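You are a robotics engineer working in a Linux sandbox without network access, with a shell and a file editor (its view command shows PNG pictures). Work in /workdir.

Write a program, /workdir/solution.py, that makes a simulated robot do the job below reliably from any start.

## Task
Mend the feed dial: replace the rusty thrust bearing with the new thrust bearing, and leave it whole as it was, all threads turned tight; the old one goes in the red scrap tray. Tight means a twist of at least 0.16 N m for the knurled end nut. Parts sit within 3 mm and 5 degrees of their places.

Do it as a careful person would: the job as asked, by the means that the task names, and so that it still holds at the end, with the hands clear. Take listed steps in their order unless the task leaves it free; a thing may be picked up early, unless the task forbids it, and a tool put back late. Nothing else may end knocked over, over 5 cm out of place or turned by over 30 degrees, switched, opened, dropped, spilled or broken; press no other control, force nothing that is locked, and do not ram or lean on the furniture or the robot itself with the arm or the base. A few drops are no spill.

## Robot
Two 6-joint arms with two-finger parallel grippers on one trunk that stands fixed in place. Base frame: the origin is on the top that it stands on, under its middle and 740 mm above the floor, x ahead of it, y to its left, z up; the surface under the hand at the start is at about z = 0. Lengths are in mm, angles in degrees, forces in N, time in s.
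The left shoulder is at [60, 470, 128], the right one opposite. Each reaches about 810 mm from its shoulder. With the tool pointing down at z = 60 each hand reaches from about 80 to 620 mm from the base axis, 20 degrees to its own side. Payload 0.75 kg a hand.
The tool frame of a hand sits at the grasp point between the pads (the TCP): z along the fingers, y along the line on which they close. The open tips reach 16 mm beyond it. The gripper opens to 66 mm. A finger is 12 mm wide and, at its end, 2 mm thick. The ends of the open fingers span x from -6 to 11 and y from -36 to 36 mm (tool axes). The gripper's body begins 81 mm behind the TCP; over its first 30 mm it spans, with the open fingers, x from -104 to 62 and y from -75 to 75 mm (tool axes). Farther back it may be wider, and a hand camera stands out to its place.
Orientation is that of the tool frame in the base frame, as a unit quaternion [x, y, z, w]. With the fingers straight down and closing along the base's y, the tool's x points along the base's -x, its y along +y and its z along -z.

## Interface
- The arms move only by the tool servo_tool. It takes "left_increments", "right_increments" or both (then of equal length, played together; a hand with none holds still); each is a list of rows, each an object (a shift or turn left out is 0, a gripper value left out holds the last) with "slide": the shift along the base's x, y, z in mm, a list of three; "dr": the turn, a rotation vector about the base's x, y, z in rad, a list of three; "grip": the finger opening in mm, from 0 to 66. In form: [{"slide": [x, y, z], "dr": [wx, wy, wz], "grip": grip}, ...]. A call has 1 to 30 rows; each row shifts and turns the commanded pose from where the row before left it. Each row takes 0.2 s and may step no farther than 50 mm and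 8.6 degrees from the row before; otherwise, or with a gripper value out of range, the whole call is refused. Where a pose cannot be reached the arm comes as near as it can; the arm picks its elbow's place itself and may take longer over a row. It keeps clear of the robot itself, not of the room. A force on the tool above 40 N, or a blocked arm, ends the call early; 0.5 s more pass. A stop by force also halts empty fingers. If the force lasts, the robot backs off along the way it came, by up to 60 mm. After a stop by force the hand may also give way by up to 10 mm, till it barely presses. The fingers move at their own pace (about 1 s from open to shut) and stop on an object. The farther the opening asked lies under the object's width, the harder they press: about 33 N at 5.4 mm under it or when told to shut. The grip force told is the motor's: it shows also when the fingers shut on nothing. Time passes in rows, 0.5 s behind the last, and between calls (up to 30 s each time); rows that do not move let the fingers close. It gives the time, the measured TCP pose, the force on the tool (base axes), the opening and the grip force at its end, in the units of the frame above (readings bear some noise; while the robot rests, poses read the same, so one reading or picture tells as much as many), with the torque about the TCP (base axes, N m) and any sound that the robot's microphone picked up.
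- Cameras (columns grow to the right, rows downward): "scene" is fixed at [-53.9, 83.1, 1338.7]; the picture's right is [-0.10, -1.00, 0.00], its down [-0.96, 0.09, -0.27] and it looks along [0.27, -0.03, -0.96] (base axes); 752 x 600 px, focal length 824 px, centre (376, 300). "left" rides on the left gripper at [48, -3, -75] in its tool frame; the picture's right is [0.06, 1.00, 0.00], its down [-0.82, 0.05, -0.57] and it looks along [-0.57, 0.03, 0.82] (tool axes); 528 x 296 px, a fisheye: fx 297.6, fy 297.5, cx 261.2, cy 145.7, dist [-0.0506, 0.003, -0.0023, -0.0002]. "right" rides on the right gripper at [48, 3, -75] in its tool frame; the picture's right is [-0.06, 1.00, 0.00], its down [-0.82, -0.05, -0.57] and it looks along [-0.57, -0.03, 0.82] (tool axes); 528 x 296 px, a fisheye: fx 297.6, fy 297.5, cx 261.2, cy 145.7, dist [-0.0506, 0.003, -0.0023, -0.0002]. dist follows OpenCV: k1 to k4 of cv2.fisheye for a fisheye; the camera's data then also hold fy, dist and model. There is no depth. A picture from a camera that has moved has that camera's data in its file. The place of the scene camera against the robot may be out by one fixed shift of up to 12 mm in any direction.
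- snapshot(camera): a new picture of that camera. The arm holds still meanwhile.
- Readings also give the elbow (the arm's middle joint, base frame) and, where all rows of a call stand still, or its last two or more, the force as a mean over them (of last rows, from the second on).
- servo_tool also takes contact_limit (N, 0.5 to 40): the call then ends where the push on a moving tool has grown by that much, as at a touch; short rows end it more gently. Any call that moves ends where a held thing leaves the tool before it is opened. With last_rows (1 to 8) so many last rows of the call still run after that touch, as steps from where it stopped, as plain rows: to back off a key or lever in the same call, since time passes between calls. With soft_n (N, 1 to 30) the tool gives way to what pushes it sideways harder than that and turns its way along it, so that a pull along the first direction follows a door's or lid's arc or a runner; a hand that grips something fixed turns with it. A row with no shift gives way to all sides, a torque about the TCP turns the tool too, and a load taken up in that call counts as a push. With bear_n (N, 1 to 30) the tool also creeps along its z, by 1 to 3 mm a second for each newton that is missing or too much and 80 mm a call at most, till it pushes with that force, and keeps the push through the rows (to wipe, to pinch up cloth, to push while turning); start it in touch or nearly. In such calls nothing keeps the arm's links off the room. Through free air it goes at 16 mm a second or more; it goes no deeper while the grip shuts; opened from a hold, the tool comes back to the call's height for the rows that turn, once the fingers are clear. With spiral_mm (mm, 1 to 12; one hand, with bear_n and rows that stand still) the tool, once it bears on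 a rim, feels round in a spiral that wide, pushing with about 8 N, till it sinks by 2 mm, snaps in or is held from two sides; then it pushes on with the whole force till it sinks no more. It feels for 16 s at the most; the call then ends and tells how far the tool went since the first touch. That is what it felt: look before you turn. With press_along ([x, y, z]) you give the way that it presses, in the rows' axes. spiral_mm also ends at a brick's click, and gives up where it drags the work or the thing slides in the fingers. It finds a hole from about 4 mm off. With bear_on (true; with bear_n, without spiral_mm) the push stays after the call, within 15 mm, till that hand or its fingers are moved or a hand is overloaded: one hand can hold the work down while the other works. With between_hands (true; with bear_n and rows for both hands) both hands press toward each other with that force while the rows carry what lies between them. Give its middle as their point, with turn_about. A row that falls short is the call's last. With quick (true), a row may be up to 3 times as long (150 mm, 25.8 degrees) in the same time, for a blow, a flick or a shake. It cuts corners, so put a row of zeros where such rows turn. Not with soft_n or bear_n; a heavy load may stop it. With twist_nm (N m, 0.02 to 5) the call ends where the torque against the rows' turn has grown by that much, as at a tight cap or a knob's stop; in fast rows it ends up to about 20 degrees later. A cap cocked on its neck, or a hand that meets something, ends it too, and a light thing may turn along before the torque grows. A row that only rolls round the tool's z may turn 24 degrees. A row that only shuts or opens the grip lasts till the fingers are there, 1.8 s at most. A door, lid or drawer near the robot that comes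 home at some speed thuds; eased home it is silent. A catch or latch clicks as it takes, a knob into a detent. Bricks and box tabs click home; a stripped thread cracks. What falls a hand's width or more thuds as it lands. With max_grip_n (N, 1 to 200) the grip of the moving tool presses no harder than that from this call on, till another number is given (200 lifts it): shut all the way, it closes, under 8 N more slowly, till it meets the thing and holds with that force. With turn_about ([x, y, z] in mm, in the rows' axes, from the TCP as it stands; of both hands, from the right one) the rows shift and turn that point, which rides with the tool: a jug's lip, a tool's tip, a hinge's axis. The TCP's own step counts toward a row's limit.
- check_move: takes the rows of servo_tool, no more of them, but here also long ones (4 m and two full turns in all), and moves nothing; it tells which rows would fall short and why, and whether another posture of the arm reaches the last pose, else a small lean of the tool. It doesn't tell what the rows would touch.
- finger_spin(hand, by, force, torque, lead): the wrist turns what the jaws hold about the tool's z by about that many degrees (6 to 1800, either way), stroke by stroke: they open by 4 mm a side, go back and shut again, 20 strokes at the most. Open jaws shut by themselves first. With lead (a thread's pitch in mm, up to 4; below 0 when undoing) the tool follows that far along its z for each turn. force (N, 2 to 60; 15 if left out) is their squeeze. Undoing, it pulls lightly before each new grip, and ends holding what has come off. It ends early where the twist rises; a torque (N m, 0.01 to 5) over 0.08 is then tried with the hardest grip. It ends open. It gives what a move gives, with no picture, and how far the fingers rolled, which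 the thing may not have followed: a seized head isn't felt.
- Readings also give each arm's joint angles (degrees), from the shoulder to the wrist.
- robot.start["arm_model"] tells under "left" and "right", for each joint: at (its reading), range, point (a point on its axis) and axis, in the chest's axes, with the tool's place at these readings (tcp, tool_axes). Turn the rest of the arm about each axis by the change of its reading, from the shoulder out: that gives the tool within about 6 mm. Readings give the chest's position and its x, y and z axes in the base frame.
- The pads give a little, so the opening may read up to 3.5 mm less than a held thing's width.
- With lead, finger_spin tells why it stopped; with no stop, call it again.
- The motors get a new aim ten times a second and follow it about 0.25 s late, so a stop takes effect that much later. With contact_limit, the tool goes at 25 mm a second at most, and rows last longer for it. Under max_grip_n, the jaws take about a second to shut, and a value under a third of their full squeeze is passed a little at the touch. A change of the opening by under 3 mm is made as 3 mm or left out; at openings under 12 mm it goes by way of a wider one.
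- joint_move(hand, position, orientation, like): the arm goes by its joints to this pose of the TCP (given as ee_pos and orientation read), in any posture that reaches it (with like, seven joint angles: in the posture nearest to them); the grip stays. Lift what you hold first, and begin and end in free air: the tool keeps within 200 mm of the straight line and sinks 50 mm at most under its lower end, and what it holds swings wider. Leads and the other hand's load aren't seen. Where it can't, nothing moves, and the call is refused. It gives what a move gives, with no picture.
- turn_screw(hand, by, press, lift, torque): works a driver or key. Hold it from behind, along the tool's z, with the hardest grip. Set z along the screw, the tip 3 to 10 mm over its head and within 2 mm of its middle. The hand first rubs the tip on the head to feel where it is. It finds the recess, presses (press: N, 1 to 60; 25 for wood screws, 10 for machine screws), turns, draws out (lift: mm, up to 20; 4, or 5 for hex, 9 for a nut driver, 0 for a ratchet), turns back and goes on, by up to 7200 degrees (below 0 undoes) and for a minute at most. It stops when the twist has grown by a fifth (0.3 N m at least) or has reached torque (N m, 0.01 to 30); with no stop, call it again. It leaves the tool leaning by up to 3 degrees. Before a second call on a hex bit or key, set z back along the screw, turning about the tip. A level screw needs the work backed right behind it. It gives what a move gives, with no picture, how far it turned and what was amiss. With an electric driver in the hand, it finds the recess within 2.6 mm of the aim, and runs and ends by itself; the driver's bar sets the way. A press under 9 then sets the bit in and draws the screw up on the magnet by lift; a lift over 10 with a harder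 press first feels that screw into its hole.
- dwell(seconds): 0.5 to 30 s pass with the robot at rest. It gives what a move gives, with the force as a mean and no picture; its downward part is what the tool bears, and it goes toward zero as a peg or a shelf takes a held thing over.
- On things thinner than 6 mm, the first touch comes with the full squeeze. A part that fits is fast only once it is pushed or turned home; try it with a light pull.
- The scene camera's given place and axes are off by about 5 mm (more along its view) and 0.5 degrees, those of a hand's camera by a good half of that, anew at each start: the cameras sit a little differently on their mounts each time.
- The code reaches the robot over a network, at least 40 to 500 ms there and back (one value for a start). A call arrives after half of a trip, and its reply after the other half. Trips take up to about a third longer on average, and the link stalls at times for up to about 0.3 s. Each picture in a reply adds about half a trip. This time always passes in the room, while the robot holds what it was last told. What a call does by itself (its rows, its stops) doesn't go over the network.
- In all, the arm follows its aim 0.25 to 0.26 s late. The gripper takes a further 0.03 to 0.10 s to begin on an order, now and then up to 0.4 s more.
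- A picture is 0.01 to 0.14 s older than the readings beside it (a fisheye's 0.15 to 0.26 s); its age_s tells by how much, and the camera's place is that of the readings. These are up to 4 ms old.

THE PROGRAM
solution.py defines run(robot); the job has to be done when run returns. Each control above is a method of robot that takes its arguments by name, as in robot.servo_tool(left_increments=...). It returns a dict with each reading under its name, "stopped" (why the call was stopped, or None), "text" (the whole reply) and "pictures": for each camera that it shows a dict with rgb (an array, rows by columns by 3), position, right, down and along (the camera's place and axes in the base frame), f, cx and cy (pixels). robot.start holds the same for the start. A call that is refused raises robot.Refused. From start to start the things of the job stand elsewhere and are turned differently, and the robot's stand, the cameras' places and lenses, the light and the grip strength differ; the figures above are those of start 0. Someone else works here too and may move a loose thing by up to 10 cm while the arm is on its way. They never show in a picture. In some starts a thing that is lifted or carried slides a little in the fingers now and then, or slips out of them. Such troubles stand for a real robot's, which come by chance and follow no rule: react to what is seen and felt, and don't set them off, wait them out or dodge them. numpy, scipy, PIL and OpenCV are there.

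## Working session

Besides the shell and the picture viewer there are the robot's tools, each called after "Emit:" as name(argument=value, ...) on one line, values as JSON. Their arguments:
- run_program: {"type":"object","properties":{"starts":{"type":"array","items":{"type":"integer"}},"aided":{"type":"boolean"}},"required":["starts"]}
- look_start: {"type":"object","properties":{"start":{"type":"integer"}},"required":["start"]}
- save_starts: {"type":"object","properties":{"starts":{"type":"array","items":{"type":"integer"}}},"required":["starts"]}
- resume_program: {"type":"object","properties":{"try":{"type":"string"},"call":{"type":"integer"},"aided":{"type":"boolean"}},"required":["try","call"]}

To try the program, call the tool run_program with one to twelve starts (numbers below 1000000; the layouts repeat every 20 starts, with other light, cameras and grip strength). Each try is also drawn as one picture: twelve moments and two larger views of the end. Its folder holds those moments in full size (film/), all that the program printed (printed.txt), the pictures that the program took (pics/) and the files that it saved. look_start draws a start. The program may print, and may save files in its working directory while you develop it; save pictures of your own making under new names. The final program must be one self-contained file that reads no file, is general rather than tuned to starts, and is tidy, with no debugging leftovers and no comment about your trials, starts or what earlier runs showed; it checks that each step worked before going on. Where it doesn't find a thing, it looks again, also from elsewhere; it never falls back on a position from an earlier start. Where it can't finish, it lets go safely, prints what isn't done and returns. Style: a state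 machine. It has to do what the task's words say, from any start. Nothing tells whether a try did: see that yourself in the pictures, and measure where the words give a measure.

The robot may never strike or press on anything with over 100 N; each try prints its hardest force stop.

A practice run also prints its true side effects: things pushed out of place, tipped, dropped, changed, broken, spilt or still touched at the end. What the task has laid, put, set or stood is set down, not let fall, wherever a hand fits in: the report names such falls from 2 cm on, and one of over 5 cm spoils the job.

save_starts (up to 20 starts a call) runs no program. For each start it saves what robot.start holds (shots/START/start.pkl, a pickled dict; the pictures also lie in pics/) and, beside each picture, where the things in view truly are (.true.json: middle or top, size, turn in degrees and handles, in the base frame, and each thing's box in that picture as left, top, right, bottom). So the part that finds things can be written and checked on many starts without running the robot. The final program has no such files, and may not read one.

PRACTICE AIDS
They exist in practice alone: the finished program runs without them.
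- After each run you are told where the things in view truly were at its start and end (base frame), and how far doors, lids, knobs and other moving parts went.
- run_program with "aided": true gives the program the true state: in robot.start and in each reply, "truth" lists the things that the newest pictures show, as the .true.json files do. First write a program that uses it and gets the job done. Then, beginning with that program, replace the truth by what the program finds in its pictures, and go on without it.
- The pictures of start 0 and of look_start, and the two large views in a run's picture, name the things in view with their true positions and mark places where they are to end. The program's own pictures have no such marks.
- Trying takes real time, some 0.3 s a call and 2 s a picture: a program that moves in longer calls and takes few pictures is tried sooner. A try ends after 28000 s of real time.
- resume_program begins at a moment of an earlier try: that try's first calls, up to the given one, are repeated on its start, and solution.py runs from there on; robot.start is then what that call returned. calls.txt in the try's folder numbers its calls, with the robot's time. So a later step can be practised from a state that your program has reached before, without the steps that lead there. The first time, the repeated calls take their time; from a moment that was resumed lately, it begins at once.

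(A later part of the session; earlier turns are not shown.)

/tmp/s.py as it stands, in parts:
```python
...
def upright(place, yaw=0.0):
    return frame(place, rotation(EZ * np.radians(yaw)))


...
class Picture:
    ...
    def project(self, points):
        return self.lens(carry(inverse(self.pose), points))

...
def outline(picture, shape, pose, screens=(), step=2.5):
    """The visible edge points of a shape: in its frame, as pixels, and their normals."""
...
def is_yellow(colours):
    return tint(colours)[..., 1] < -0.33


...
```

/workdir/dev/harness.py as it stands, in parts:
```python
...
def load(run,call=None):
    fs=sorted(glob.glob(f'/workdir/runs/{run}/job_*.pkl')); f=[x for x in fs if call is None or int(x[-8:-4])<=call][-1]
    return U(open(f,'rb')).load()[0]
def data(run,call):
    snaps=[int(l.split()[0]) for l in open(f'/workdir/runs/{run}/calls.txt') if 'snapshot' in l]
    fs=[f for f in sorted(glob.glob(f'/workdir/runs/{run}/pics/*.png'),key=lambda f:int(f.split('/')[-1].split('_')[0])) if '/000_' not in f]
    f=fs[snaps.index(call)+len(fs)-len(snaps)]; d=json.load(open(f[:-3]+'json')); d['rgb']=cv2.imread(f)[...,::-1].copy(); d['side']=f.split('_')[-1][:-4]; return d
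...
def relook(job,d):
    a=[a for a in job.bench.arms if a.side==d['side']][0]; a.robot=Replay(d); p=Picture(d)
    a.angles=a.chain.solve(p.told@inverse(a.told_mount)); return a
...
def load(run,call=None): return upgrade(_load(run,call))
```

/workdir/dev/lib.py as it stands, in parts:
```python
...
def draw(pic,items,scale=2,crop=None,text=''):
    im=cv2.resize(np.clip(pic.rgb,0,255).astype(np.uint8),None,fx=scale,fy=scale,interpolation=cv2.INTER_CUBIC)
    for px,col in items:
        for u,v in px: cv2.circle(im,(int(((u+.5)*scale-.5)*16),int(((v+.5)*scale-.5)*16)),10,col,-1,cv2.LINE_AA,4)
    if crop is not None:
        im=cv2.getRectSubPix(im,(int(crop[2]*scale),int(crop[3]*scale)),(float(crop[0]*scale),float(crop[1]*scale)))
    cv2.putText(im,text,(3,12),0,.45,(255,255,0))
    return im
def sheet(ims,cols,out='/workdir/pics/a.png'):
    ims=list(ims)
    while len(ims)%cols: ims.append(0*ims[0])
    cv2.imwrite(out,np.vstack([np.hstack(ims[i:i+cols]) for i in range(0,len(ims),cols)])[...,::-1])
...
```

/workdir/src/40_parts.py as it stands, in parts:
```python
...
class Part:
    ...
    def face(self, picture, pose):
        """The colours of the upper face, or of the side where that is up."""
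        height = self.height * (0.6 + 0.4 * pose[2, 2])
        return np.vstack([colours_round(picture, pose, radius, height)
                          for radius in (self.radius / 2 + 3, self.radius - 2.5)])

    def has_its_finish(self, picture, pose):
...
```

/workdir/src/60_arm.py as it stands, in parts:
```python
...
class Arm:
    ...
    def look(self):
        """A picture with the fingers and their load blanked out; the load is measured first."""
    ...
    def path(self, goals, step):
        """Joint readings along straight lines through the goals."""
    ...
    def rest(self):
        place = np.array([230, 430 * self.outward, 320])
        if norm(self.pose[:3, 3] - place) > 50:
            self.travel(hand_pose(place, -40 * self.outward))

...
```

```bash
cd /workdir; cat src/75_bench*
```

```text
# ---------------------------------------------------------------------------
# The bench: finding the things on it, and choosing where the hands go
# ---------------------------------------------------------------------------
FIXED = spread(0.02, 0.01)


class Bench:
    GOOD = 0.5

    def __init__(self, robot):
        self.robot, self.belief, self.table = robot, Belief(), Table()
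        self.arms = [Arm(robot, side, self.belief) for side in ("left", "right")]
        self.old = Part("rusty bearing", BEARING, Finish.RUST, 70, (2.5, 9.5))
        self.new = Part("new bearing", BEARING, Finish.STEEL, 70, (2.5, 9.5))
        self.drum = Part("drum", DRUM, Finish.STEEL, 82, (2.5, 14), keeps_yaw=True)
        self.ring = Part("lock ring", RING, Finish.BLACK, 104, (2.5, 9.5), keeps_yaw=True)
        self.crank = Part("crank", CRANK, Finish.STEEL, 116, (2.5, 11), keeps_yaw=True,
                          pitches=(90, -90), handle=((0, -50, 42), 14))
        self.nut = Part("end nut", NUT, Finish.BRASS, 135, (0.8, 13), pitches=(90, 180), handle=((0, 0, 10), 27.4))
        self.parts = [self.old, self.new, self.drum, self.ring, self.crank, self.nut]
        self.new.where = Where.LOST
        self.tray = None

    def at(self, *places):
        return [part for part in self.parts if part.where in places]

    @property
    def stack(self):
        return self.at(Where.SPINDLE)

    @property
    def lost(self):
        return self.at(Where.LOST)

    def pose_of(self, part):
        return self.belief.dial @ part.on_dial if part.where is Where.SPINDLE else part.on_table

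    def missing(self, part, where):
        part.on_table, part.where = self.pose_of(part), Where.LOST
        return Setback(f"the {part.name} is not seen {where}")

    # -- looking ------------------------------------------------------------
    def overviews(self):
        """Pictures of the whole table, from one place after another."""
        for arm in self.arms:
            arm.rest()
        yield self.belief.scene_picture(self.robot.snapshot(camera="scene")["pictures"]["scene"])
        for arm in sorted(self.arms, key=lambda arm: not arm.calibrated):
            for x, y, yaw in ((150, 190, 35), (170, 330, 10), (300, 300, 100), (150, 120, 0)):
                yield arm.look_from(hand_pose((x, y * arm.outward, 320), -yaw * arm.outward))
            arm.rest()

    def use(self, arm):
        """Clear the way for an arm, and make sure that its errors are known."""
        for other in self.arms:
            if other is not arm:
                other.rest()
        if not arm.calibrated:
            self.calibrate(arm)
        return arm

    def distrust(self, arm):
        """Have an arm's errors measured anew before its next use."""
        self.belief.loosen(arm.side)
        arm.calibrated = False

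    def dial_view(self, arm, turn, back=70):
        """A hand pose from which the dial is in view, some degrees off the arm's heading."""
        middle = self.belief.dial[:3, 3]
        yaw = arm.chain.heading(middle) + turn
        place = arm.drawn_in(hand_pose(carry(upright(middle, yaw), (-back, 0, arm.CRUISE + 5)), yaw))[:3, 3]
        facing = np.degrees(np.arctan2(middle[1] - place[1], middle[0] - place[0]))
        return arm.drawn_in(hand_pose(place, facing + np.clip(wrap(yaw - facing), -20, 20)))

    def dial_views(self, arm):
        """Pictures in which the dial is made out, from one place after another."""
        for turn, back in ((10, 85), (-55, 75), (80, 65), (-20, 110), (45, 110), (10, 50)):
            picture = arm.look_from(self.dial_view(arm, turn, back))
            if self.sight_dial(picture, [part for part in self.stack[:-1] if part.round]):
                yield picture

    def calibrate(self, arm):
        """Learn an arm's errors from three views of the dial; with an empty hand, also measure the stack."""
        poses = {part: [] for part in self.stack if not arm.load and (part is self.stack[-1] or not part.round)}
        views = 0
        for views, picture in enumerate(islice(self.dial_views(arm), 3), 1):
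            for part in poses:
                if self.sight_on_dial(picture, part, 2.0 * (part is self.stack[-1]), sweep=180):
                    poses[part].append(part.on_dial)
        if views < 3:
            raise Setback(f"the {arm.side} camera does not make out the dial")
        arm.calibrated = True
        for part, seen in poses.items():
            if seen:
                part.on_dial = min(seen, key=lambda pose: sum(norm(gap(pose, other) * (1, 1, 1, 40, 40, 40))
                                                              for other in seen))
            elif part is self.stack[-1]:
                raise self.missing(part, "on the spindle")

    def dial_shape(self, parts):
        return sum((part.shape.at(part.on_dial) for part in parts), BASE)

    def screens(self, parts):
        return [(part.shape, self.pose_of(part)) for part in parts]

    def sight_dial(self, picture, parts=()):
        """Learn from the dial's base, and from some parts on it, in a hand's picture."""
        belief, shape = self.belief, self.dial_shape(parts)
        screens = self.screens(part for part in self.stack if part not in parts)
        sight, doubt = belief.sight(picture, shape, belief.dial, FIXED, screens, on_dial=True), belief.doubt
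        if sight.share < 0.7:
            belief.loosen(picture.side)
            wide = belief.sight(picture, shape, belief.dial, FIXED, screens, on_dial=True)
            if wide.share > max(sight.share + 0.08, 0.6) and wide.count >= 80:
                sight = wide
            else:
                belief.doubt = doubt
        if sight.share < self.GOOD or sight.count < 40:
            return False
        belief.learn(sight)
        self.table.add(picture)
        return True

    def sight_part(self, picture, part, guess, shifts, sweep, screens=(), on_dial=False, tilt=0.25):
        """The best sight of a part near a guess, over a sweep of yaws; None if there is no good one."""
        no_yaw = part.round and lean_of(guess) < 45
        doubt = spread(shifts, (tilt, tilt, 0.01 if no_yaw else 5))
        guesses = [nudged(guess, np.r_[0, 0, 0, np.radians(turn) * EZ])
                   for turn in ((0,) if no_yaw else range(-sweep, sweep + 1, 10))]
        sight = max((self.belief.sight(picture, part.shape, each, doubt, screens, on_dial) for each in guesses),
                    key=merit)
        return sight if sight.share > self.GOOD and sight.count > 20 else None

    def sight_on_dial(self, picture, part, rise=0.0, sweep=20):
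        """Measure the yaw of a part on the spindle, and its height if that may be off by `rise`."""
        dial = self.belief.dial
        screens = [(BASE, dial)] + self.screens(other for other in self.stack if other is not part)
        sight = self.sight_part(picture, part, dial @ part.on_dial, (0.4, 0.4, rise + 0.2), sweep, screens, True)
        if not sight and rise and part.on_dial[2, 3] > part.seat[2, 3] + 3:  # it may hang askew
            sight = self.sight_part(picture, part, dial @ part.on_dial, (2, 2, 3), sweep, screens, True, tilt=8)
        if sight and part is self.nut and is_yellow(part.face(picture, sight.pose)).sum() < 8:
            sight = None
        if sight:
            self.belief.learn(sight)
            seen = inverse(dial) @ sight.pose
            part.on_dial = upright((seen if rise else part.on_dial)[2, 3] * EZ, yaw_of(seen))
            if part.seated and part is not self.nut:
                part.on_dial[2, 3] = part.seat[2, 3]
        return sight is not None

    def sight_on_table(self, picture, part, off):
        sight = self.sight_part(picture, part, part.on_table, (off, off, 0.2), 10)
        if sight:
            self.belief.learn(sight)
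            part.lay(sight.pose, part.floor)
        return sight is not None

    def sight_tray(self, picture):
        sight = self.belief.sight(picture, TRAY, self.tray, spread((8, 8, 0.2), (0.2, 0.2, 4)))
        seen = sight.share > 0.6 and sight.count > 40
        self.tray = upright((*sight.pose[:2, 3], 0), yaw_of(sight.pose)) if seen else None
        return seen

    # -- finding ------------------------------------------------------------
    def find_dial(self, picture):
        shape = self.dial_shape(part for part in self.stack if part.round)
        doubt = spread((4, 4, 0.01), (0.01, 0.01, 8))
        guesses = likely_poses(picture, shape, frame(), Table.MIDDLE, 330, range(-90, 90, 12))
        best = max((self.belief.sight(picture, shape, guess, doubt) for guess in guesses), key=lambda s: s.share)
        if best.share < 0.62:
            return False
        self.belief["dial"][:] = (*best.pose[:2, 3], np.radians(yaw_of(best.pose)))
        self.belief.learn(self.belief.sight(picture, shape, self.belief.dial, FIXED, on_dial=True))
        self.table.add(picture)
        return True

    def find_on_spindle(self, arm, part):
        """Look whether a part that was lost over the stack, and belongs on top of it, is there."""
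        top = max((below.seat[2, 3] + below.height for below in self.stack), default=FLANGE)
        if abs(part.seat[2, 3] - top) > 1 or norm(part.on_table[:2, 3] - self.belief.dial[:2, 3]) > 30:
            return
        for picture in islice(self.dial_views(self.use(arm)), 3):
            for level in (top, top + THREAD_LENGTH if part is self.nut else SHOULDER):
                part.on_dial = upright(level * EZ, yaw_of(part.seat))
                if self.sight_on_dial(picture, part, 2.0, sweep=180):
                    part.where, part.pitch = Where.SPINDLE, 0
                    return

    def in_tray(self, pose):
        return self.tray is not None and np.all(abs((inverse(self.tray) @ pose)[:2, 3]) < TRAY_SIDES / 2 - 12)

    def floor_at(self, pose):
        on_plate = np.all(abs((inverse(self.belief.dial) @ pose)[:2, 3]) < PLATE_SIDES / 2)
        return PLATE_TOP if on_plate else TRAY_FLOOR * self.in_tray(pose)

    def candidates(self, picture, part, pitch, middle, half):
        """Sights of a part at a pitch, on a square of the table, with bare ground all round."""
        table, dial = self.table, self.belief.dial
        taken = [dial] + [other.on_table for other in self.at(Where.TABLE, Where.TRAY) if other is not part]
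        taken += part.false_finds
        bare, shown = table.bare(picture)
        bare |= table.inside(dial, PLATE_SIDES / 2)
        screens = [(BASE + Shape(solids=[(0, 0, 22, FLANGE, SPINDLE_TOP)]), dial)] + self.screens(self.stack)
        yaws = (yaw_of(part.on_table),) if part.round and abs(pitch) != 90 else range(0, 360, 10)
        for guess in likely_poses(picture, part.shape, part.rest(pitch), middle, half, yaws, 4 + half // 45):
            around = shown & table.within(guess[:3, 3], part.span + 30) & ~table.within(guess[:3, 3], part.span + 8)
            clear = self.in_tray(guess) or (bare & around).sum() >= 0.4 * max(around.sum(), 10)
            if clear and min(norm(guess[:2, 3] - pose[:2, 3]) for pose in taken) > 20:
                guess = shifted(guess, self.floor_at(guess) * EZ)
                sight = self.sight_part(picture, part, guess, (3, 3, 0.2), 0, screens)
                if sight and part.has_its_finish(picture, sight.pose):
                    yield sight

    def find_on_table(self, picture, part, close=False):
        """Look for a part all over the table, or from close by round its last place."""
        middle, half = (part.on_table[:3, 3], 75) if close else (Table.MIDDLE, 380)
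        sights = []
        for pitch in (0, *part.pitches):
            if close or not pitch or not sights and part.in_hand is not None:
                sights += self.candidates(picture, part, pitch, middle, half)
        if sights:
            pose = max(sights, key=merit if close else lambda sight: sight.share).pose
            part.lay(pose, self.floor_at(pose))
            part.where = Where.TRAY if part is self.old and self.in_tray(pose) else Where.TABLE
            part.identified = False
        return bool(sights)

    def close_views(self, part):
        """Pictures of a part on the table, from up to four sides."""
        middle, dial = np.r_[part.on_table[:2, 3], part.floor], self.dial_shape(self.stack).at(self.belief.dial)
        views = [hand_pose(carry(upright(middle, yaw), (-0.6 * height, 0, height)), yaw)
                 for height in (85, 130, Arm.CRUISE) for yaw in range(0, 360, 20)]
        places = np.array([view[:3, 3] for view in views])
        costs = {}
        for arm in self.arms:
            hidden = np.array([dial.hides(middle[None], (view @ arm.mount)[:3, 3], 8)[0] for view in views])
            costs[arm] = self.awkwardness(arm, views, 66) + 0.1 * places[:, 2] + 30 * hidden + 5 * (not arm.calibrated)
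        arm = self.use(min(self.arms, key=lambda arm: np.sort(costs[arm])[4]))
        for index in best_apart(-costs[arm], unit((places - middle)[:, :2]), 4, 0.6):
            yield arm.look_from(views[index])

    # -- planning -----------------------------------------------------------
    def relief(self, target=None):
        """The heights on the table, leaving out what stands at the target itself."""
        table, dial = self.table, self.belief.dial
        standing = [(dial, BASE), (np.eye(4), table.POST)]
        standing += [(self.pose_of(part), part.shape) for part in self.at(Where.SPINDLE, Where.TABLE)]
        things = [(table.inside(dial, PLATE_SIDES / 2 + 2), 18)]
        if self.tray is not None:
            whole = table.inside(self.tray, TRAY_SIDES / 2 + 4)
            things += [(whole, TRAY_FLOOR), (whole & ~table.inside(self.tray, TRAY_SIDES / 2 - 8), TRAY_RIM)]
        for pose, shape in standing:
            counts = target is None or norm(pose[:2, 3] - target[:2, 3]) > 10
            things += [(cells, height * counts) for cells, height in table.columns(shape, pose)]
        return table.relief(things)

    def awkwardness(self, arm, poses, width, target=None):
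        """A cost for each of some hand poses; infinite where the arm does not reach it."""
        crowding = self.table.crowding(self.relief(target))
        return np.array([crowding(arm.underside(pose, width)) + abs(arm.winding(pose)) / 90 + 0.3 * lean_of(pose)
                         + max(0.0, 20 - arm.chain.slack(arm.wrist_for(pose))) / 3
                         if arm.reaches(pose) else np.inf for pose in poses])

    def ways_to_take(self, arm, part, pose, pitch):
        """The grasps of a part on the table, and their costs; those that do not help it to stand cost more."""
        grasps = part.grasps(TILTS, pitch)
        costs = self.awkwardness(arm, [pose @ grasp for grasp in grasps], part.opening, pose)
        return grasps, costs + [0.4 * abs(part.attitude(inverse(grasp))[1]) + 8 * (lean_of(grasp) > 5)
                                for grasp in grasps]

    def parking_places(self, part, arm, taker):
        """Bare places where one arm can put a part down and the taker can fetch it."""
        places = self.table.places
        room = self.table.clearance(self.relief() > 0)
        from_dial = norm(places - self.belief.dial[:2, 3], axis=2)
        reach = {each: norm(places - each.chain.shoulder[:2], axis=2) for each in self.arms}
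        shared = np.maximum(*reach.values()) < 590
        usable = (room > part.span + 18) & (from_dial > 120 + part.span) & (reach[arm] > 300) & (places[..., 0] > 90)
        usable &= np.maximum(reach[arm], reach[taker]) < 570
        cost = from_dial + 0.5 * np.maximum(reach[arm], reach[taker]) - 3 * np.minimum(room, part.span + 50)
        cost += 150 * (shared & (arm is taker))
        places = places.reshape(-1, 2)
        return places[best_apart(np.where(usable, -cost, -np.inf).ravel(), places, 5, 30)]
```

```bash
cd /workdir; cat src/80_job*
```

```text
# ---------------------------------------------------------------------------
# The job, as a state machine
# ---------------------------------------------------------------------------
class State(Enum):
    SURVEY = auto()
    CHOOSE = auto()
    SEARCH = auto()
    UNSCREW = auto()
    PULL_OFF = auto()
    IDENTIFY = auto()
    PICK_UP = auto()
    PARK = auto()
    SCRAP = auto()
    PUT_ON = auto()
    TIGHTEN = auto()
    INSPECT = auto()
    FINISH = auto()
    RECOVER = auto()
    GIVE_UP = auto()
    DONE = auto()


class Job:
    """Each state is the method of its name, which returns the next state or raises a Setback."""

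    STROKE = 300.0
    TWIST = 0.22

    def __init__(self, robot):
        self.bench = Bench(robot)
        self.worker = self.arm = self.part = None
        self.tight = False
        self.inspected = True
        self.visits = Counter()

    def run(self, state=State.SURVEY):
        while state is not State.DONE:
            try:
                state = self.enter(state)
            except (Setback, self.bench.robot.Refused) as trouble:
                print(f"{state.name}: {trouble}")
                state = {State.GIVE_UP: State.DONE, State.RECOVER: State.CHOOSE}.get(state, State.RECOVER)

    def enter(self, state):
        self.visits[state, self.part] += 1
        if self.visits[state, self.part] > (50 if state is State.CHOOSE else 10):
            return State.GIVE_UP
        return getattr(self, state.name.lower())()

    # -- deciding -----------------------------------------------------------
    def survey(self):
        """Find the dial, and choose the arm that works on it."""
        bench = self.bench
        if not any(bench.find_dial(picture) for picture in bench.overviews()):
            raise Setback("the dial is not to be seen")
        top = bench.belief.dial @ bench.nut.seat @ bench.nut.grasp(0)
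        self.worker = self.arm = bench.use(max(bench.arms, key=lambda arm: arm.chain.slack(top)))
        bench.crank.seat = bench.crank.on_dial.copy()
        return State.SEARCH

    def search(self):
        """Look for whatever is missing, from one place after another."""
        bench = self.bench
        for part in bench.lost:
            bench.find_on_spindle(self.worker, part)
        if not bench.lost and bench.tray is not None:
            return State.CHOOSE
        for picture in bench.overviews():
            bench.table.add(picture)
            bench.tray = next((tray for tray in (find_tray(picture), bench.tray) if tray is not None), None)
            for part in bench.lost:
                bench.find_on_table(picture, part)
            if not bench.lost and bench.tray is not None:
                return State.CHOOSE
        raise Setback("not found: " + ", ".join([part.name for part in bench.lost] + ["tray"] * (bench.tray is None)))

    def choose(self):
        """The next step follows from where the parts are."""
        bench = self.bench
        if self.worker is None:
            return State.SURVEY
        if bench.tray is None or bench.lost:
            return State.SEARCH
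        if self.arm.load:
            self.part = self.arm.load
            upright_enough = not self.part.pitch and lean_of(self.part.in_hand) < (25 if self.part is bench.old else 5)
            if not (upright_enough and self.part is self.due() and self.arm is self.taker(self.part)):
                return State.PARK
            return State.SCRAP if self.part is bench.old else State.PUT_ON
        for self.part in bench.at(Where.TABLE, Where.TRAY):
            if not self.part.identified:
                return State.IDENTIFY
        self.part = bench.stack[-1] if bench.stack else None
        if not self.inspected and (self.amiss() or self.tight):
            return State.INSPECT
        if self.amiss():
            return State.UNSCREW if self.part is bench.nut else State.PULL_OFF
        if self.due():
            self.part = self.due()
            return State.PICK_UP
        return State.FINISH if self.tight else State.TIGHTEN

    def amiss(self):
        """Whether the stack holds the rusty bearing, or a part that is worth putting on anew."""
        bench = self.bench
        return any(part is bench.old or not part.seated and self.visits[State.PULL_OFF, part] < 4
                   for part in bench.stack if part is not bench.nut)

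    def due(self):
        """The part that is next to go to its final place, unless more has to come off first."""
        bench = self.bench
        if self.amiss():
            return None
        if bench.old.where is not Where.TRAY:
            return bench.old
        return next((part for part in bench.parts[1:] if part not in bench.stack), None)

    def taker(self, part):
        """The arm that can bring a part to its final place."""
        bench = self.bench
        if part is not bench.old or bench.tray is None:
            return self.worker
        pose = bench.tray @ part.grasp(0)
        return max(bench.arms, key=lambda arm: min(arm.chain.slack(pose), 15 + (arm is self.worker)))

    def cheapest(self, options, costs):
        if not np.isfinite(costs).any():
            raise Setback(f"no way to handle the {self.part.name} is within reach")
        return options[int(np.argmin(costs))]

    def placing(self, places, yaws, attitude=frame(), pitch=0):
        """The pose for the load, among some places and yaws, that is the easiest to bring it to."""
        bench, arm, part = self.bench, self.arm, self.part
        poses = [upright(place, yaw) @ attitude for place in places for yaw in yaws]
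        costs = bench.awkwardness(arm, [pose @ inverse(part.in_hand) for pose in poses], part.opening, poses[0])
        costs += np.arange(len(poses)) // len(yaws)
        for index in np.flatnonzero(np.isfinite(costs)) if pitch else ():  # it will have to be turned further
            costs[index] += min(bench.ways_to_take(arm, part, *part.at_rest(poses[index], 0))[1])
        return self.cheapest(poses, costs)

    # -- on the spindle -----------------------------------------------------
    def approach(self):
        """Bring the worker's open fingers round the top part of the stack."""
        bench, part = self.bench, self.part
        arm = self.arm = bench.use(self.worker)
        pose, grasps = bench.pose_of(part), part.grasps()
        grasp = self.cheapest(grasps, bench.awkwardness(arm, [pose @ each for each in grasps], part.opening, pose))
        arm.grip(part.opening)
        arm.travel(bench.dial_view(arm, arm.winding(pose @ grasp)))
        picture = arm.look()
        if not bench.sight_dial(picture):
            bench.calibrate(arm)
        elif not bench.sight_on_dial(picture, part, 1.5 * (part is bench.nut)):
            raise bench.missing(part, "on the spindle")
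        goal = bench.pose_of(part) @ grasp
        above = shifted(goal, EZ * max(25, SPINDLE_TOP + 22 - goal[2, 3]))
        arm.travel(above)
        if part is bench.nut:
            arm.grip(2 * part.radius + 10)
            arm.fix_aim()
        arm.settle(above, 1.2)
        if not arm.creep(goal, 15):
            raise Setback(f"the fingers do not get round the {part.name}")
        if part is not bench.nut:
            arm.settle(goal)

    def take_nut(self, winding):
        """Let go of the nut, wind the wrist back, measure the nut's height and grip it anew."""
        bench, arm, nut = self.bench, self.arm, self.bench.nut
        arm.grip(2 * nut.radius + 9)
        if norm(arm.pose[:2, 3] - bench.belief.dial[:2, 3]) > 8:
            raise Setback("the hand has slipped off the nut")
        arm.rise((bench.pose_of(nut) @ nut.grasp(0))[2, 3] + 9)
        arm.roll(arm.winding(arm.pose) - winding, 24)
        bench.sight_on_dial(arm.look(), nut, 0.8)
        nut.on_dial = frame(nut.on_dial[:3, 3])
        arm.settle(bench.pose_of(nut) @ nut.grasp(arm.yaw - yaw_of(bench.belief.dial)), 0.9)
        arm.grip(0)
        if not nut.fills(arm.width):
            raise bench.missing(nut, "between the fingers")

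    def turn_nut(self, degrees, step, twist):
        """Turn the nut, near the thread's end with a light push the way it goes; False where it resists."""
        arm, nut = self.arm, self.bench.nut
        before, yaw, rise = arm.pose, arm.winding(arm.pose), nut.on_dial[2, 3] - nut.seat[2, 3]
        push = dict(bear_n=3, press_along=[0, 0, -int(np.sign(degrees))]) if rise > THREAD_LENGTH - 2.5 else {}
        whole = arm.roll(degrees, step, twist_nm=twist, **push)
        if push and whole and degrees > 0:
            arm.strain = -arm.PRELOAD * EZ
        rise += PITCH * (arm.winding(arm.pose) - yaw) / 360
        nut.on_dial = shifted(nut.seat, EZ * np.clip(rise, 0, THREAD_LENGTH))
        return whole and nut.fills(arm.width) and norm(arm.pose[:2, 3] - before[:2, 3]) < 4

    def unscrew(self):
        """Turn the nut back under a light pull till it rises with the hand."""
        self.approach()
        bench, arm, nut = self.bench, self.arm, self.bench.nut
        jammed = self.tight = False
        for _ in range(16):
            self.take_nut(-self.STROKE / 2 + 25 * jammed)
            in_hand, height = inverse(arm.pose) @ bench.pose_of(nut), arm.pose[2, 3]
            if jammed:
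                self.turn_nut(25, 8, self.TWIST)
            for share in (0.1, 0.45, 0.45):
                turned = self.turn_nut(-share * self.STROKE, 14, 1.0 if nut.seated else self.TWIST)
                if arm.pose[2, 3] > height + 5 and arm.push > -13 and nut.fills(arm.width) and not nut.seated:
                    arm.seize(nut, arm.pose @ in_hand)
                    return self.lift_off()
                jammed = not turned and not nut.seated
                if not turned:
                    break
        raise Setback("the nut does not come off")

    def tighten(self):
        """Run the nut down; it is tight once it has twice withstood the twist, the second time slowly."""
        self.approach()
        arm, nut = self.arm, self.bench.nut
        stops = 0
        for _ in range(16):
            self.take_nut(self.STROKE / 2)
            if stops and not nut.seated:
                print("The nut binds above its seat.")
                self.withdraw()
                return State.UNSCREW
            self.turn_nut(*((60, 3) if stops else (self.STROKE, 10)), self.TWIST)
            stops = stops + 1 if "torque" in arm.stop else 0
            if stops == 2:
                self.tight, self.inspected = True, False
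                self.withdraw()
                return State.CHOOSE
        raise Setback("the nut does not get tight")

    def withdraw(self):
        """Open the fingers a little and draw them up clear of the stack."""
        arm, part = self.arm, self.part
        if part.fills(arm.width):
            arm.grip(arm.width + 10)
        if not arm.rise(max(SPINDLE_TOP, part.on_dial[2, 3] + part.height) + 23):
            raise Setback("the hand is caught on the dial")

    def lift_off(self):
        """Draw the load up the spindle till it is clear of it; if it sticks, put it back."""
        arm, part, start = self.arm, self.part, self.arm.pose
        if not arm.rise(start[2, 3] + SPINDLE_TOP + 8 - arm.foot, 12):
            arm.creep(start, 8, play=0.5)
            arm.release(Where.SPINDLE)
            raise Setback(f"the {part.name} sticks on the spindle")
        return State.CHOOSE

    def pull_off(self):
        self.approach()
        self.arm.seize(self.part, self.bench.pose_of(self.part))
        return self.lift_off()

    def put_on(self):
        """Thread the load on the spindle, and let it go on its seat."""
        bench, arm, part = self.bench, self.bench.use(self.arm), self.part
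        seat = bench.belief.dial @ part.seat
        yaws = [yaw_of(seat)] if part.keeps_yaw else range(0, 360, 15)
        yaw = yaw_of(self.placing([(*seat[:2, 3], SPINDLE_TOP + 4)], yaws))

        def hand_at(foot):
            return upright(bench.belief.dial[:3, 3] + foot * EZ, yaw) @ inverse(part.in_hand)

        seen = 0
        for side in (50, -50):
            hand = hand_at(SPINDLE_TOP)
            arm.travel(arm.over(shifted(hand, side * hand[:3, 1])))
            seen += bench.sight_dial(arm.look())
        if not seen:
            bench.calibrate(arm)
        if lean_of(part.in_hand) > 5:
            return State.CHOOSE
        arm.travel(hand_at(SPINDLE_TOP + 14))
        arm.settle(hand_at(SPINDLE_TOP + 10), 1.0)
        bench.sight_dial(arm.look())
        arm.settle(hand_at(SPINDLE_TOP + 5), 0.4)
        level = seat[2, 3] + THREAD_LENGTH * (part is bench.nut)
        for foot, stride, play in ((SHOULDER + 4, 4, 0), (SHOULDER - 6, 4, 0.3), (0, 10, 0.6)):
            foot = max(foot, level - 0.5)
            while arm.foot > foot + 1 and not arm.creep(hand_at(foot), stride, play) and arm.foot > level + 3:
                if not arm.feel_for_hole():
                    bench.distrust(arm)
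                    raise Setback(f"the {part.name} does not go down the spindle")
            if norm((arm.pose @ part.in_hand)[:2, 3] - bench.belief.dial[:2, 3]) > 6:
                bench.distrust(arm)
                raise Setback(f"the {part.name} has missed the spindle")
            if arm.foot < level + 3:
                break
        part.on_dial = upright(level * EZ, yaw_of(inverse(bench.belief.dial) @ arm.release(Where.LOST)))
        self.inspected = False
        self.withdraw()
        if not bench.sight_on_dial(arm.look(), part, 2.0):
            raise bench.missing(part, "on its seat")
        part.where = Where.SPINDLE
        return State.CHOOSE

    # -- on the table -------------------------------------------------------
    def identify(self):
        """Look from close by at a part that has been found or turned, till two views agree on how it lies."""
        bench, part = self.bench, self.part
        pitches = []
        for picture in bench.close_views(part):
            if bench.find_on_table(picture, part, close=True):
                if part.pitch in pitches:
                    part.identified, part.false_finds = True, []
                    return State.CHOOSE
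                pitches.append(part.pitch)
        if not pitches:
            part.false_finds.append(part.on_table)
        raise bench.missing(part, "from close by")

    def pick_up(self):
        bench, part = self.bench, self.part
        taker = self.taker(part)
        options, costs = [], []
        for arm in bench.arms:
            grasps, cost = bench.ways_to_take(arm, part, part.on_table, part.pitch)
            if part.keeps_yaw and arm is taker and not part.pitch:
                seat = bench.belief.dial @ part.seat
                cost += np.minimum(bench.awkwardness(arm, [seat @ grasp for grasp in grasps], part.opening, seat), 50)
            options += [(arm, grasp) for grasp in grasps]
            costs += list(cost + 15 * (arm is not taker))
        arm, grasp = self.cheapest(options, costs)
        self.arm = bench.use(arm)
        arm.grip(part.opening)
        arm.travel(part.on_table @ grasp @ frame(-50 * EZ))
        for back, off in ((22, 6), (0, 2), (0, 1)):
            if not bench.sight_on_table(arm.look(), part, off):
                raise bench.missing(part, "where it was")
            goal = part.on_table @ grasp @ frame(-back * EZ)
            if arm.creep(goal, 15):
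                arm.settle(goal, 1.0)
            elif arm.pose[2, 3] < goal[2, 3] + 4:  # the tips are on the table
                arm.rise(arm.pose[2, 3] + 2.5)
                break
            else:
                raise Setback(f"the fingers do not get round the {part.name}")
        arm.seize(part, part.on_table)
        bench.table.free |= bench.table.within(part.on_table[:3, 3], part.span + 8)
        arm.move(arm.drawn_in(shifted(arm.pose, 30 * EZ), 8), step=10)
        return State.CHOOSE

    def set_down(self, pose, floor, where):
        """Lower the load to a pose, let it go and rise."""
        bench, arm, part = self.bench, self.arm, self.part
        plain = not part.pitch and lean_of(part.in_hand) < 25
        above = shifted(pose @ inverse(part.in_hand), 25 * EZ)
        arm.move(above, step=10)
        arm.settle(above, 2)
        arm.creep(pose @ inverse(part.in_hand), 8, play=2)
        if arm.foot > pose[2, 3] + (5 if plain else 15):
            bench.table.free &= ~bench.table.within(pose[:3, 3], 40)
            raise Setback(f"something is in the way under the {part.name}")
        part.lay(arm.release(where), floor)
        part.identified = plain
        arm.move(arm.drawn_in(shifted(arm.pose, 45 * EZ), 8), step=10)

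    def park(self):
        """Put the load down on the table, as near to standing as the grasp allows."""
        bench, arm, part = self.bench, self.arm, self.part
        places = [(*place, 0) for place in bench.parking_places(part, arm, self.taker(part))]
        if not places:
            raise Setback(f"there is no room for the {part.name}")
        pose = self.placing(places, range(0, 360, 20), *part.attitude(part.in_hand))
        arm.travel(shifted(pose @ inverse(part.in_hand), 60 * EZ))
        arm.look()
        self.set_down(pose, 0.0, Where.TABLE)
        if part.identified and not bench.sight_on_table(arm.look(), part, 3):
            raise bench.missing(part, "where it was put")
        return State.CHOOSE

    def scrap(self):
        bench, arm, part = self.bench, self.arm, self.part
        pose = self.placing([(*bench.tray[:2, 3], TRAY_FLOOR)], range(0, 360, 15))
        arm.travel(shifted(pose @ inverse(part.in_hand), 60 * EZ))
        if not bench.sight_tray(arm.look()):
            raise Setback("the tray is not where it was")
        self.set_down(upright((*bench.tray[:2, 3], TRAY_FLOOR), yaw_of(pose)), TRAY_FLOOR, Where.TRAY)
        picture = arm.look()
        if not bench.sight_on_table(picture, part, 3):
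            raise bench.missing(part, "where it was put")
        ground = colours_round(picture, part.on_table, part.radius + 9)
        if is_red(ground).sum() <= len(ground) / 2:
            bench.tray = None
            raise bench.missing(part, "in the tray")
        return State.CHOOSE

    # -- ending -------------------------------------------------------------
    def inspect(self):
        """Measure from three sides how the stack sits."""
        bench = self.bench
        self.worker.calibrated = False
        bench.use(self.worker)
        self.inspected = True
        self.tight &= bench.nut in bench.stack and bench.nut.seated
        return State.CHOOSE

    def finish(self):
        for arm in self.bench.arms:
            arm.rest()
        print("The feed dial has its new bearing, the nut is tight, and the old bearing is in the tray.")
        return State.DONE

    def recover(self):
        """Open empty fingers and rise clear of everything before the next try."""
        self.inspected = False
        for arm in self.bench.arms:
            for attempt in range(4):
                if arm.pose[2, 3] > SPINDLE_TOP + 35:
                    break
                if arm.load and attempt == 2:
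                    arm.release(Where.LOST)
                if not arm.load:
                    arm.grip(arm.width + 10)
                if not arm.rise(SPINDLE_TOP + 40, 12):
                    off = (arm.pose[:3, 3] - self.bench.belief.dial[:3, 3]) * (1, 1, 0)
                    free = -off if norm(off) < 30 else 15 * unit(off)
                    arm.move(shifted(arm.pose, free - arm.strain - 2 * EZ), step=5)
        return State.CHOOSE

    def give_up(self):
        """Say what is left to do, put down what is held, and draw the hands back."""
        bench = self.bench
        undone = [f"the {part.name} is not on the spindle" for part in bench.parts[1:] if part not in bench.stack]
        undone += ["the rusty bearing is not in the tray"] * (bench.old.where is not Where.TRAY)
        print("Not done: " + "; ".join(undone + ["the nut is not known to be tight"] * (not self.tight)))
        self.recover()
        if self.arm and self.arm.load:
            self.part = self.arm.load
            self.park()
        for arm in bench.arms:
            arm.rest()
        return State.DONE


def run(robot):
    Job(robot).run()
```

```bash
cd /workdir; cat dev/t44.py; cat dev/lib.py; cat dev/ed.py; cat dev/sum.py; cat dev/tr.sh; ls runs | tail -15; cat dev/build.py
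```

```text
import sys; sys.path.insert(0,'/workdir/dev')
from harness import *
import time
ims=[]
for run,c0,cs,name in (('022_start106',518,(522,),'nut'),('021_start114',510,(516,519),'nut'),('022_start107',511,(515,),'nut'),('022_start107',466,(470,),'crank'),('022_start107',422,(426,),'ring'),('022_start107',373,(377,),'drum'),('022_start107',321,(325,),'new')):
  for c in cs:
    job=load(run,c0); b=job.bench; part=getattr(b,name)
    snaps=[int(l.split()[0]) for l in open(f'/workdir/runs/{run}/calls.txt') if 'snapshot' in l]; c=min(s for s in snaps if s>=c)
    d=data(run,c); a=relook(job,d); a.width=part.opening if c0!=510 else 10; p=a.look()
    items=[]
    for pitch in (0,*part.pitches):
        t=time.time(); ss=list(b.candidates(p,part,pitch,part.on_table[:3,3],75))
        print(run,c,name,pitch,'%.1fs'%(time.time()-t),[(s.pose[:3,3].round(0).tolist(),round(s.share,2),s.count,round(merit(s))) for s in ss])
        if ss: s=max(ss,key=merit); items.append((outline(p,part.shape,s.pose)[1],{0:(255,0,0),90:(0,255,0),-90:(0,255,0),180:(0,0,255)}[pitch]))
    if items:
        m=items[0][0].mean(0); ims.append(draw(p,items,3,(*m,130,110),f'{run} {c}'))
sheet(ims,4)
import glob,pickle,sys,os,json
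for f in sorted(glob.glob('/workdir/src/*.py')): exec(compile(open(f).read(),f,'exec'))
np.set_printoptions(precision=2,suppress=True,linewidth=170)
def draw(pic,items,scale=2,crop=None,text=''):
    im=cv2.resize(np.clip(pic.rgb,0,255).astype(np.uint8),None,fx=scale,fy=scale,interpolation=cv2.INTER_CUBIC)
    for px,col in items:
        for u,v in px: cv2.circle(im,(int(((u+.5)*scale-.5)*16),int(((v+.5)*scale-.5)*16)),10,col,-1,cv2.LINE_AA,4)
    if crop is not None:
        im=cv2.getRectSubPix(im,(int(crop[2]*scale),int(crop[3]*scale)),(float(crop[0]*scale),float(crop[1]*scale)))
    cv2.putText(im,text,(3,12),0,.45,(255,255,0))
    return im
def sheet(ims,cols,out='/workdir/pics/a.png'):
    ims=list(ims)
    while len(ims)%cols: ims.append(0*ims[0])
    cv2.imwrite(out,np.vstack([np.hstack(ims[i:i+cols]) for i in range(0,len(ims),cols)])[...,::-1])
def readpose(r,h): return frame(r[h+'_ee_pos'],Rotation.from_quat(r[h+'_orientation']).as_matrix())
def rep(name,*pairs):
    import glob
    f=glob.glob(f'/workdir/src/{name}*')[0]; s=open(f).read()
    for a,b in zip(pairs[::2],pairs[1::2]):
        assert s.count(a)==1,(name,s.count(a),a)
        s=s.replace(a,b)
    open(f,'w').write(s)
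def fn(name,head,new):
    """replace the def that starts with head (incl. indentation)"""
    import glob,re
    f=glob.glob(f'/workdir/src/{name}*')[0]; L=open(f).read().split('\n')
    i=[k for k,l in enumerate(L) if l.strip().startswith('def '+head+'(')]; assert len(i)==1,(head,i); i=i[0]
    ind=len(L[i])-len(L[i].lstrip()); j=i+1
    while j<len(L) and (not L[j].strip() or len(L[j])-len(L[j].lstrip())>ind): j+=1
    while not L[j-1].strip(): j-=1
    L[i:j]=new.strip('\n').split('\n') if new.strip() else []
    if not new.strip() and i<len(L) and not L[i].strip(): del L[i]
    open(f,'w').write('\n'.join(L))
import sys,glob,re
for f in sorted(glob.glob(f'/workdir/runs/{sys.argv[1]}_start*/trace.txt')):
    L=open(f).read().split('\n'); print('##',f.split('/')[-2],'poor',sum('POOR' in l for l in L), ' '.join(l.split()[0]+':'+l.split()[2][:4]+'.'+l.split()[3][:3] for l in L if '====' in l) if len(sys.argv)>2 else '')
    for i,l in enumerate(L):
        if '!!!!' in l or 'note' in l and 'torque grew' not in l: print('  ',l[:170])
    print('   tw',[re.search(r'tw (\S+)',L[i+1]).group(1) for i,l in enumerate(L) if 'torque grew' in l])
#!/bin/bash
# tr.sh RUN from to [grep -v pattern]
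awk -v a=$2 -v b=$3 '{n=substr($1,2)+0} n>=a&&n<=b' /workdir/runs/$1/trace.txt | grep -v "${4:-learn share}" | sed -e 's/  */ /g' -e 's/\[ /[/g' -e 's/ \]/]/g' -e 's/ rz -\?0 / /' -e 's/ move / /' | cut -c1-${W:-150}
021_start111
021_start112
021_start114
021_start116
021_start119
022_start106
022_start107
022_start116
022_start120
022_start121
022_start122
022_start123
022_start124
022_start125
022_start128
import glob,sys
parts=[open(f).read().strip('\n') for f in sorted(glob.glob('/workdir/src/*.py'))]
open(sys.argv[1] if len(sys.argv)>1 else '/workdir/solution.py','w').write('\n\n\n'.join(parts)+'\n')
```

```bash
cd /workdir; python dev/t44.py 2>&1 | cut -c1-200
```

```text
022_start106 522 nut 0 1.0s [([239.0, -216.0, -0.0], 0.77, 173, 81), ([240.0, -216.0, -0.0], 0.77, 173, 81)]
022_start106 522 nut 90 1.3s []
022_start106 522 nut 180 0.6s [([240.0, -215.0, 18.0], 0.84, 272, 147), ([240.0, -216.0, 18.0], 0.79, 273, 133)]
021_start114 516 nut 0 0.4s [([303.0, -236.0, -0.0], 0.8, 75, 37), ([303.0, -233.0, 0.0], 0.78, 75, 36), ([303.0, -239.0, -0.0], 0.8, 75, 37)]
021_start114 516 nut 90 0.9s [([300.0, -223.0, 14.0], 0.53, 96, 22), ([305.0, -248.0, 14.0], 0.5, 89, 18), ([297.0, -221.0, 14.0], 0.53, 96, 22)]
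021_start114 516 nut 180 0.4s [([303.0, -238.0, 18.0], 0.83, 103, 55), ([303.0, -235.0, 18.0], 0.8, 103, 52), ([304.0, -241.0, 18.0], 0.82, 103, 53)]
021_start114 519 nut 0 0.3s []
021_start114 519 nut 90 0.9s []
021_start114 519 nut 180 0.4s []
022_start107 515 nut 0 1.1s [([266.0, -204.0, -0.0], 0.78, 188, 91), ([267.0, -203.0, 0.0], 0.78, 189, 91)]
022_start107 515 nut 90 1.2s []
022_start107 515 nut 180 0.5s [([264.0, -204.0, 18.0], 0.56, 304, 79)]
022_start107 470 crank 0 1.0s [([377.0, -257.0, -0.0], 0.69, 273, 107)]
022_start107 470 crank 90 1.9s [([359.0, -284.0, 15.0], 0.59, 171, 50)]
022_start107 470 crank -90 1.9s [([363.0, -281.0, 15.0], 0.53, 255, 59)]
022_start107 426 ring 0 0.4s [([199.0, -206.0, -0.0], 0.76, 257, 119), ([201.0, -206.0, 0.0], 0.77, 259, 121)]
022_start107 426 ring 90 1.0s []
022_start107 377 drum 0 0.4s [([90.0, -169.0, -0.0], 0.84, 325, 176), ([91.0, -169.0, -0.0], 0.85, 325, 178)]
022_start107 377 drum 90 1.8s []
022_start107 327 new 0 0.4s [([179.0, -139.0, -0.0], 0.85, 226, 123), ([180.0, -136.0, -0.0], 0.84, 226, 122)]
022_start107 327 new 90 1.3s []
```

```bash
cd /workdir; cat > dev/t45.py <<'E'
import sys; sys.path.insert(0,'/workdir/dev')
from harness import *
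ims=[]
for run,c0,cs,name in (('021_start114',510,(516,519),'nut'),('022_start106',518,(522,),'nut'),('022_start107',511,(515,),'nut')):
  for c in cs:
    job=load(run,c0); b=job.bench; part=getattr(b,name)
    d=data(run,c); a=relook(job,d); a.width=part.opening if c0!=510 else 10; p=a.look()
    m=p.project(part.on_table[:3,3]+9*EZ)
    ims.append(draw(p,[],3,(*m,130,110),f'{run} {c}'))
    f=part.face(p,part.on_table); print(c,len(f),np.median(f,0),is_yellow(f).sum(),(f.min(1)>235).sum(),(f.max(1)>245).sum())
sheet(ims,4)
E
python dev/t45.py
```

```text
516 64 [146.81 167.15 144.75] 0 0 0
519 4 [179.4  202.79 178.39] 0 0 0
522 64 [208.28 158.21  69.86] 64 0 20
515 64 [249.72 207.41  97.16] 59 0 35
```

View /workdir/pics/a.png

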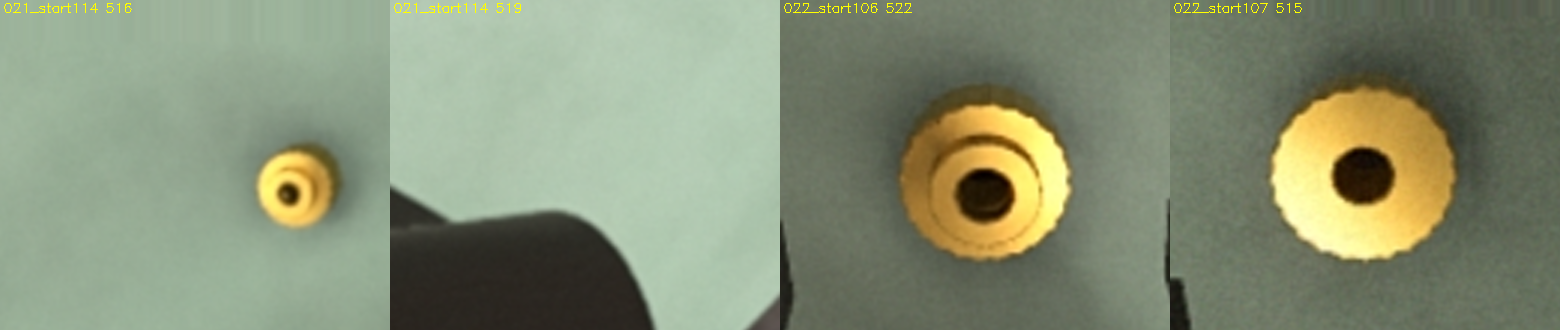

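```bash
cd /workdir; cat > dev/t45.py <<'E'
import sys; sys.path.insert(0,'/workdir/dev')
from harness import *
ims=[]
for run,c0,cs,name in (('021_start114',510,(516,519),'nut'),):
  for c in cs:
    job=load(run,c0); b=job.bench; part=getattr(b,name)
    d=data(run,c); a=relook(job,d); a.width=10; p=a.look()
    pose=upright((303,-238,0))@part.rest(180)
    ims.append(draw(p,[(outline(p,part.shape,pose)[1],(0,0,255))],1.5,None,f'{run} {c}'))
    f=part.face(p,pose); print(c,len(f),np.median(f,0),is_yellow(f).sum(),(f.min(1)>235).sum(),(f.max(1)>245).sum(),part.on_table[:3,3],part.has_its_finish(p,pose))
sheet(ims,2)
E
python dev/t45.py
```

```text
516 64 [244.83 210.37 100.99] 64 0 32 [ 271.62 -210.14  105.27] True
519 64 [254.45 254.37 246.16] 0 37 60 [ 271.62 -210.14  105.27] False
```

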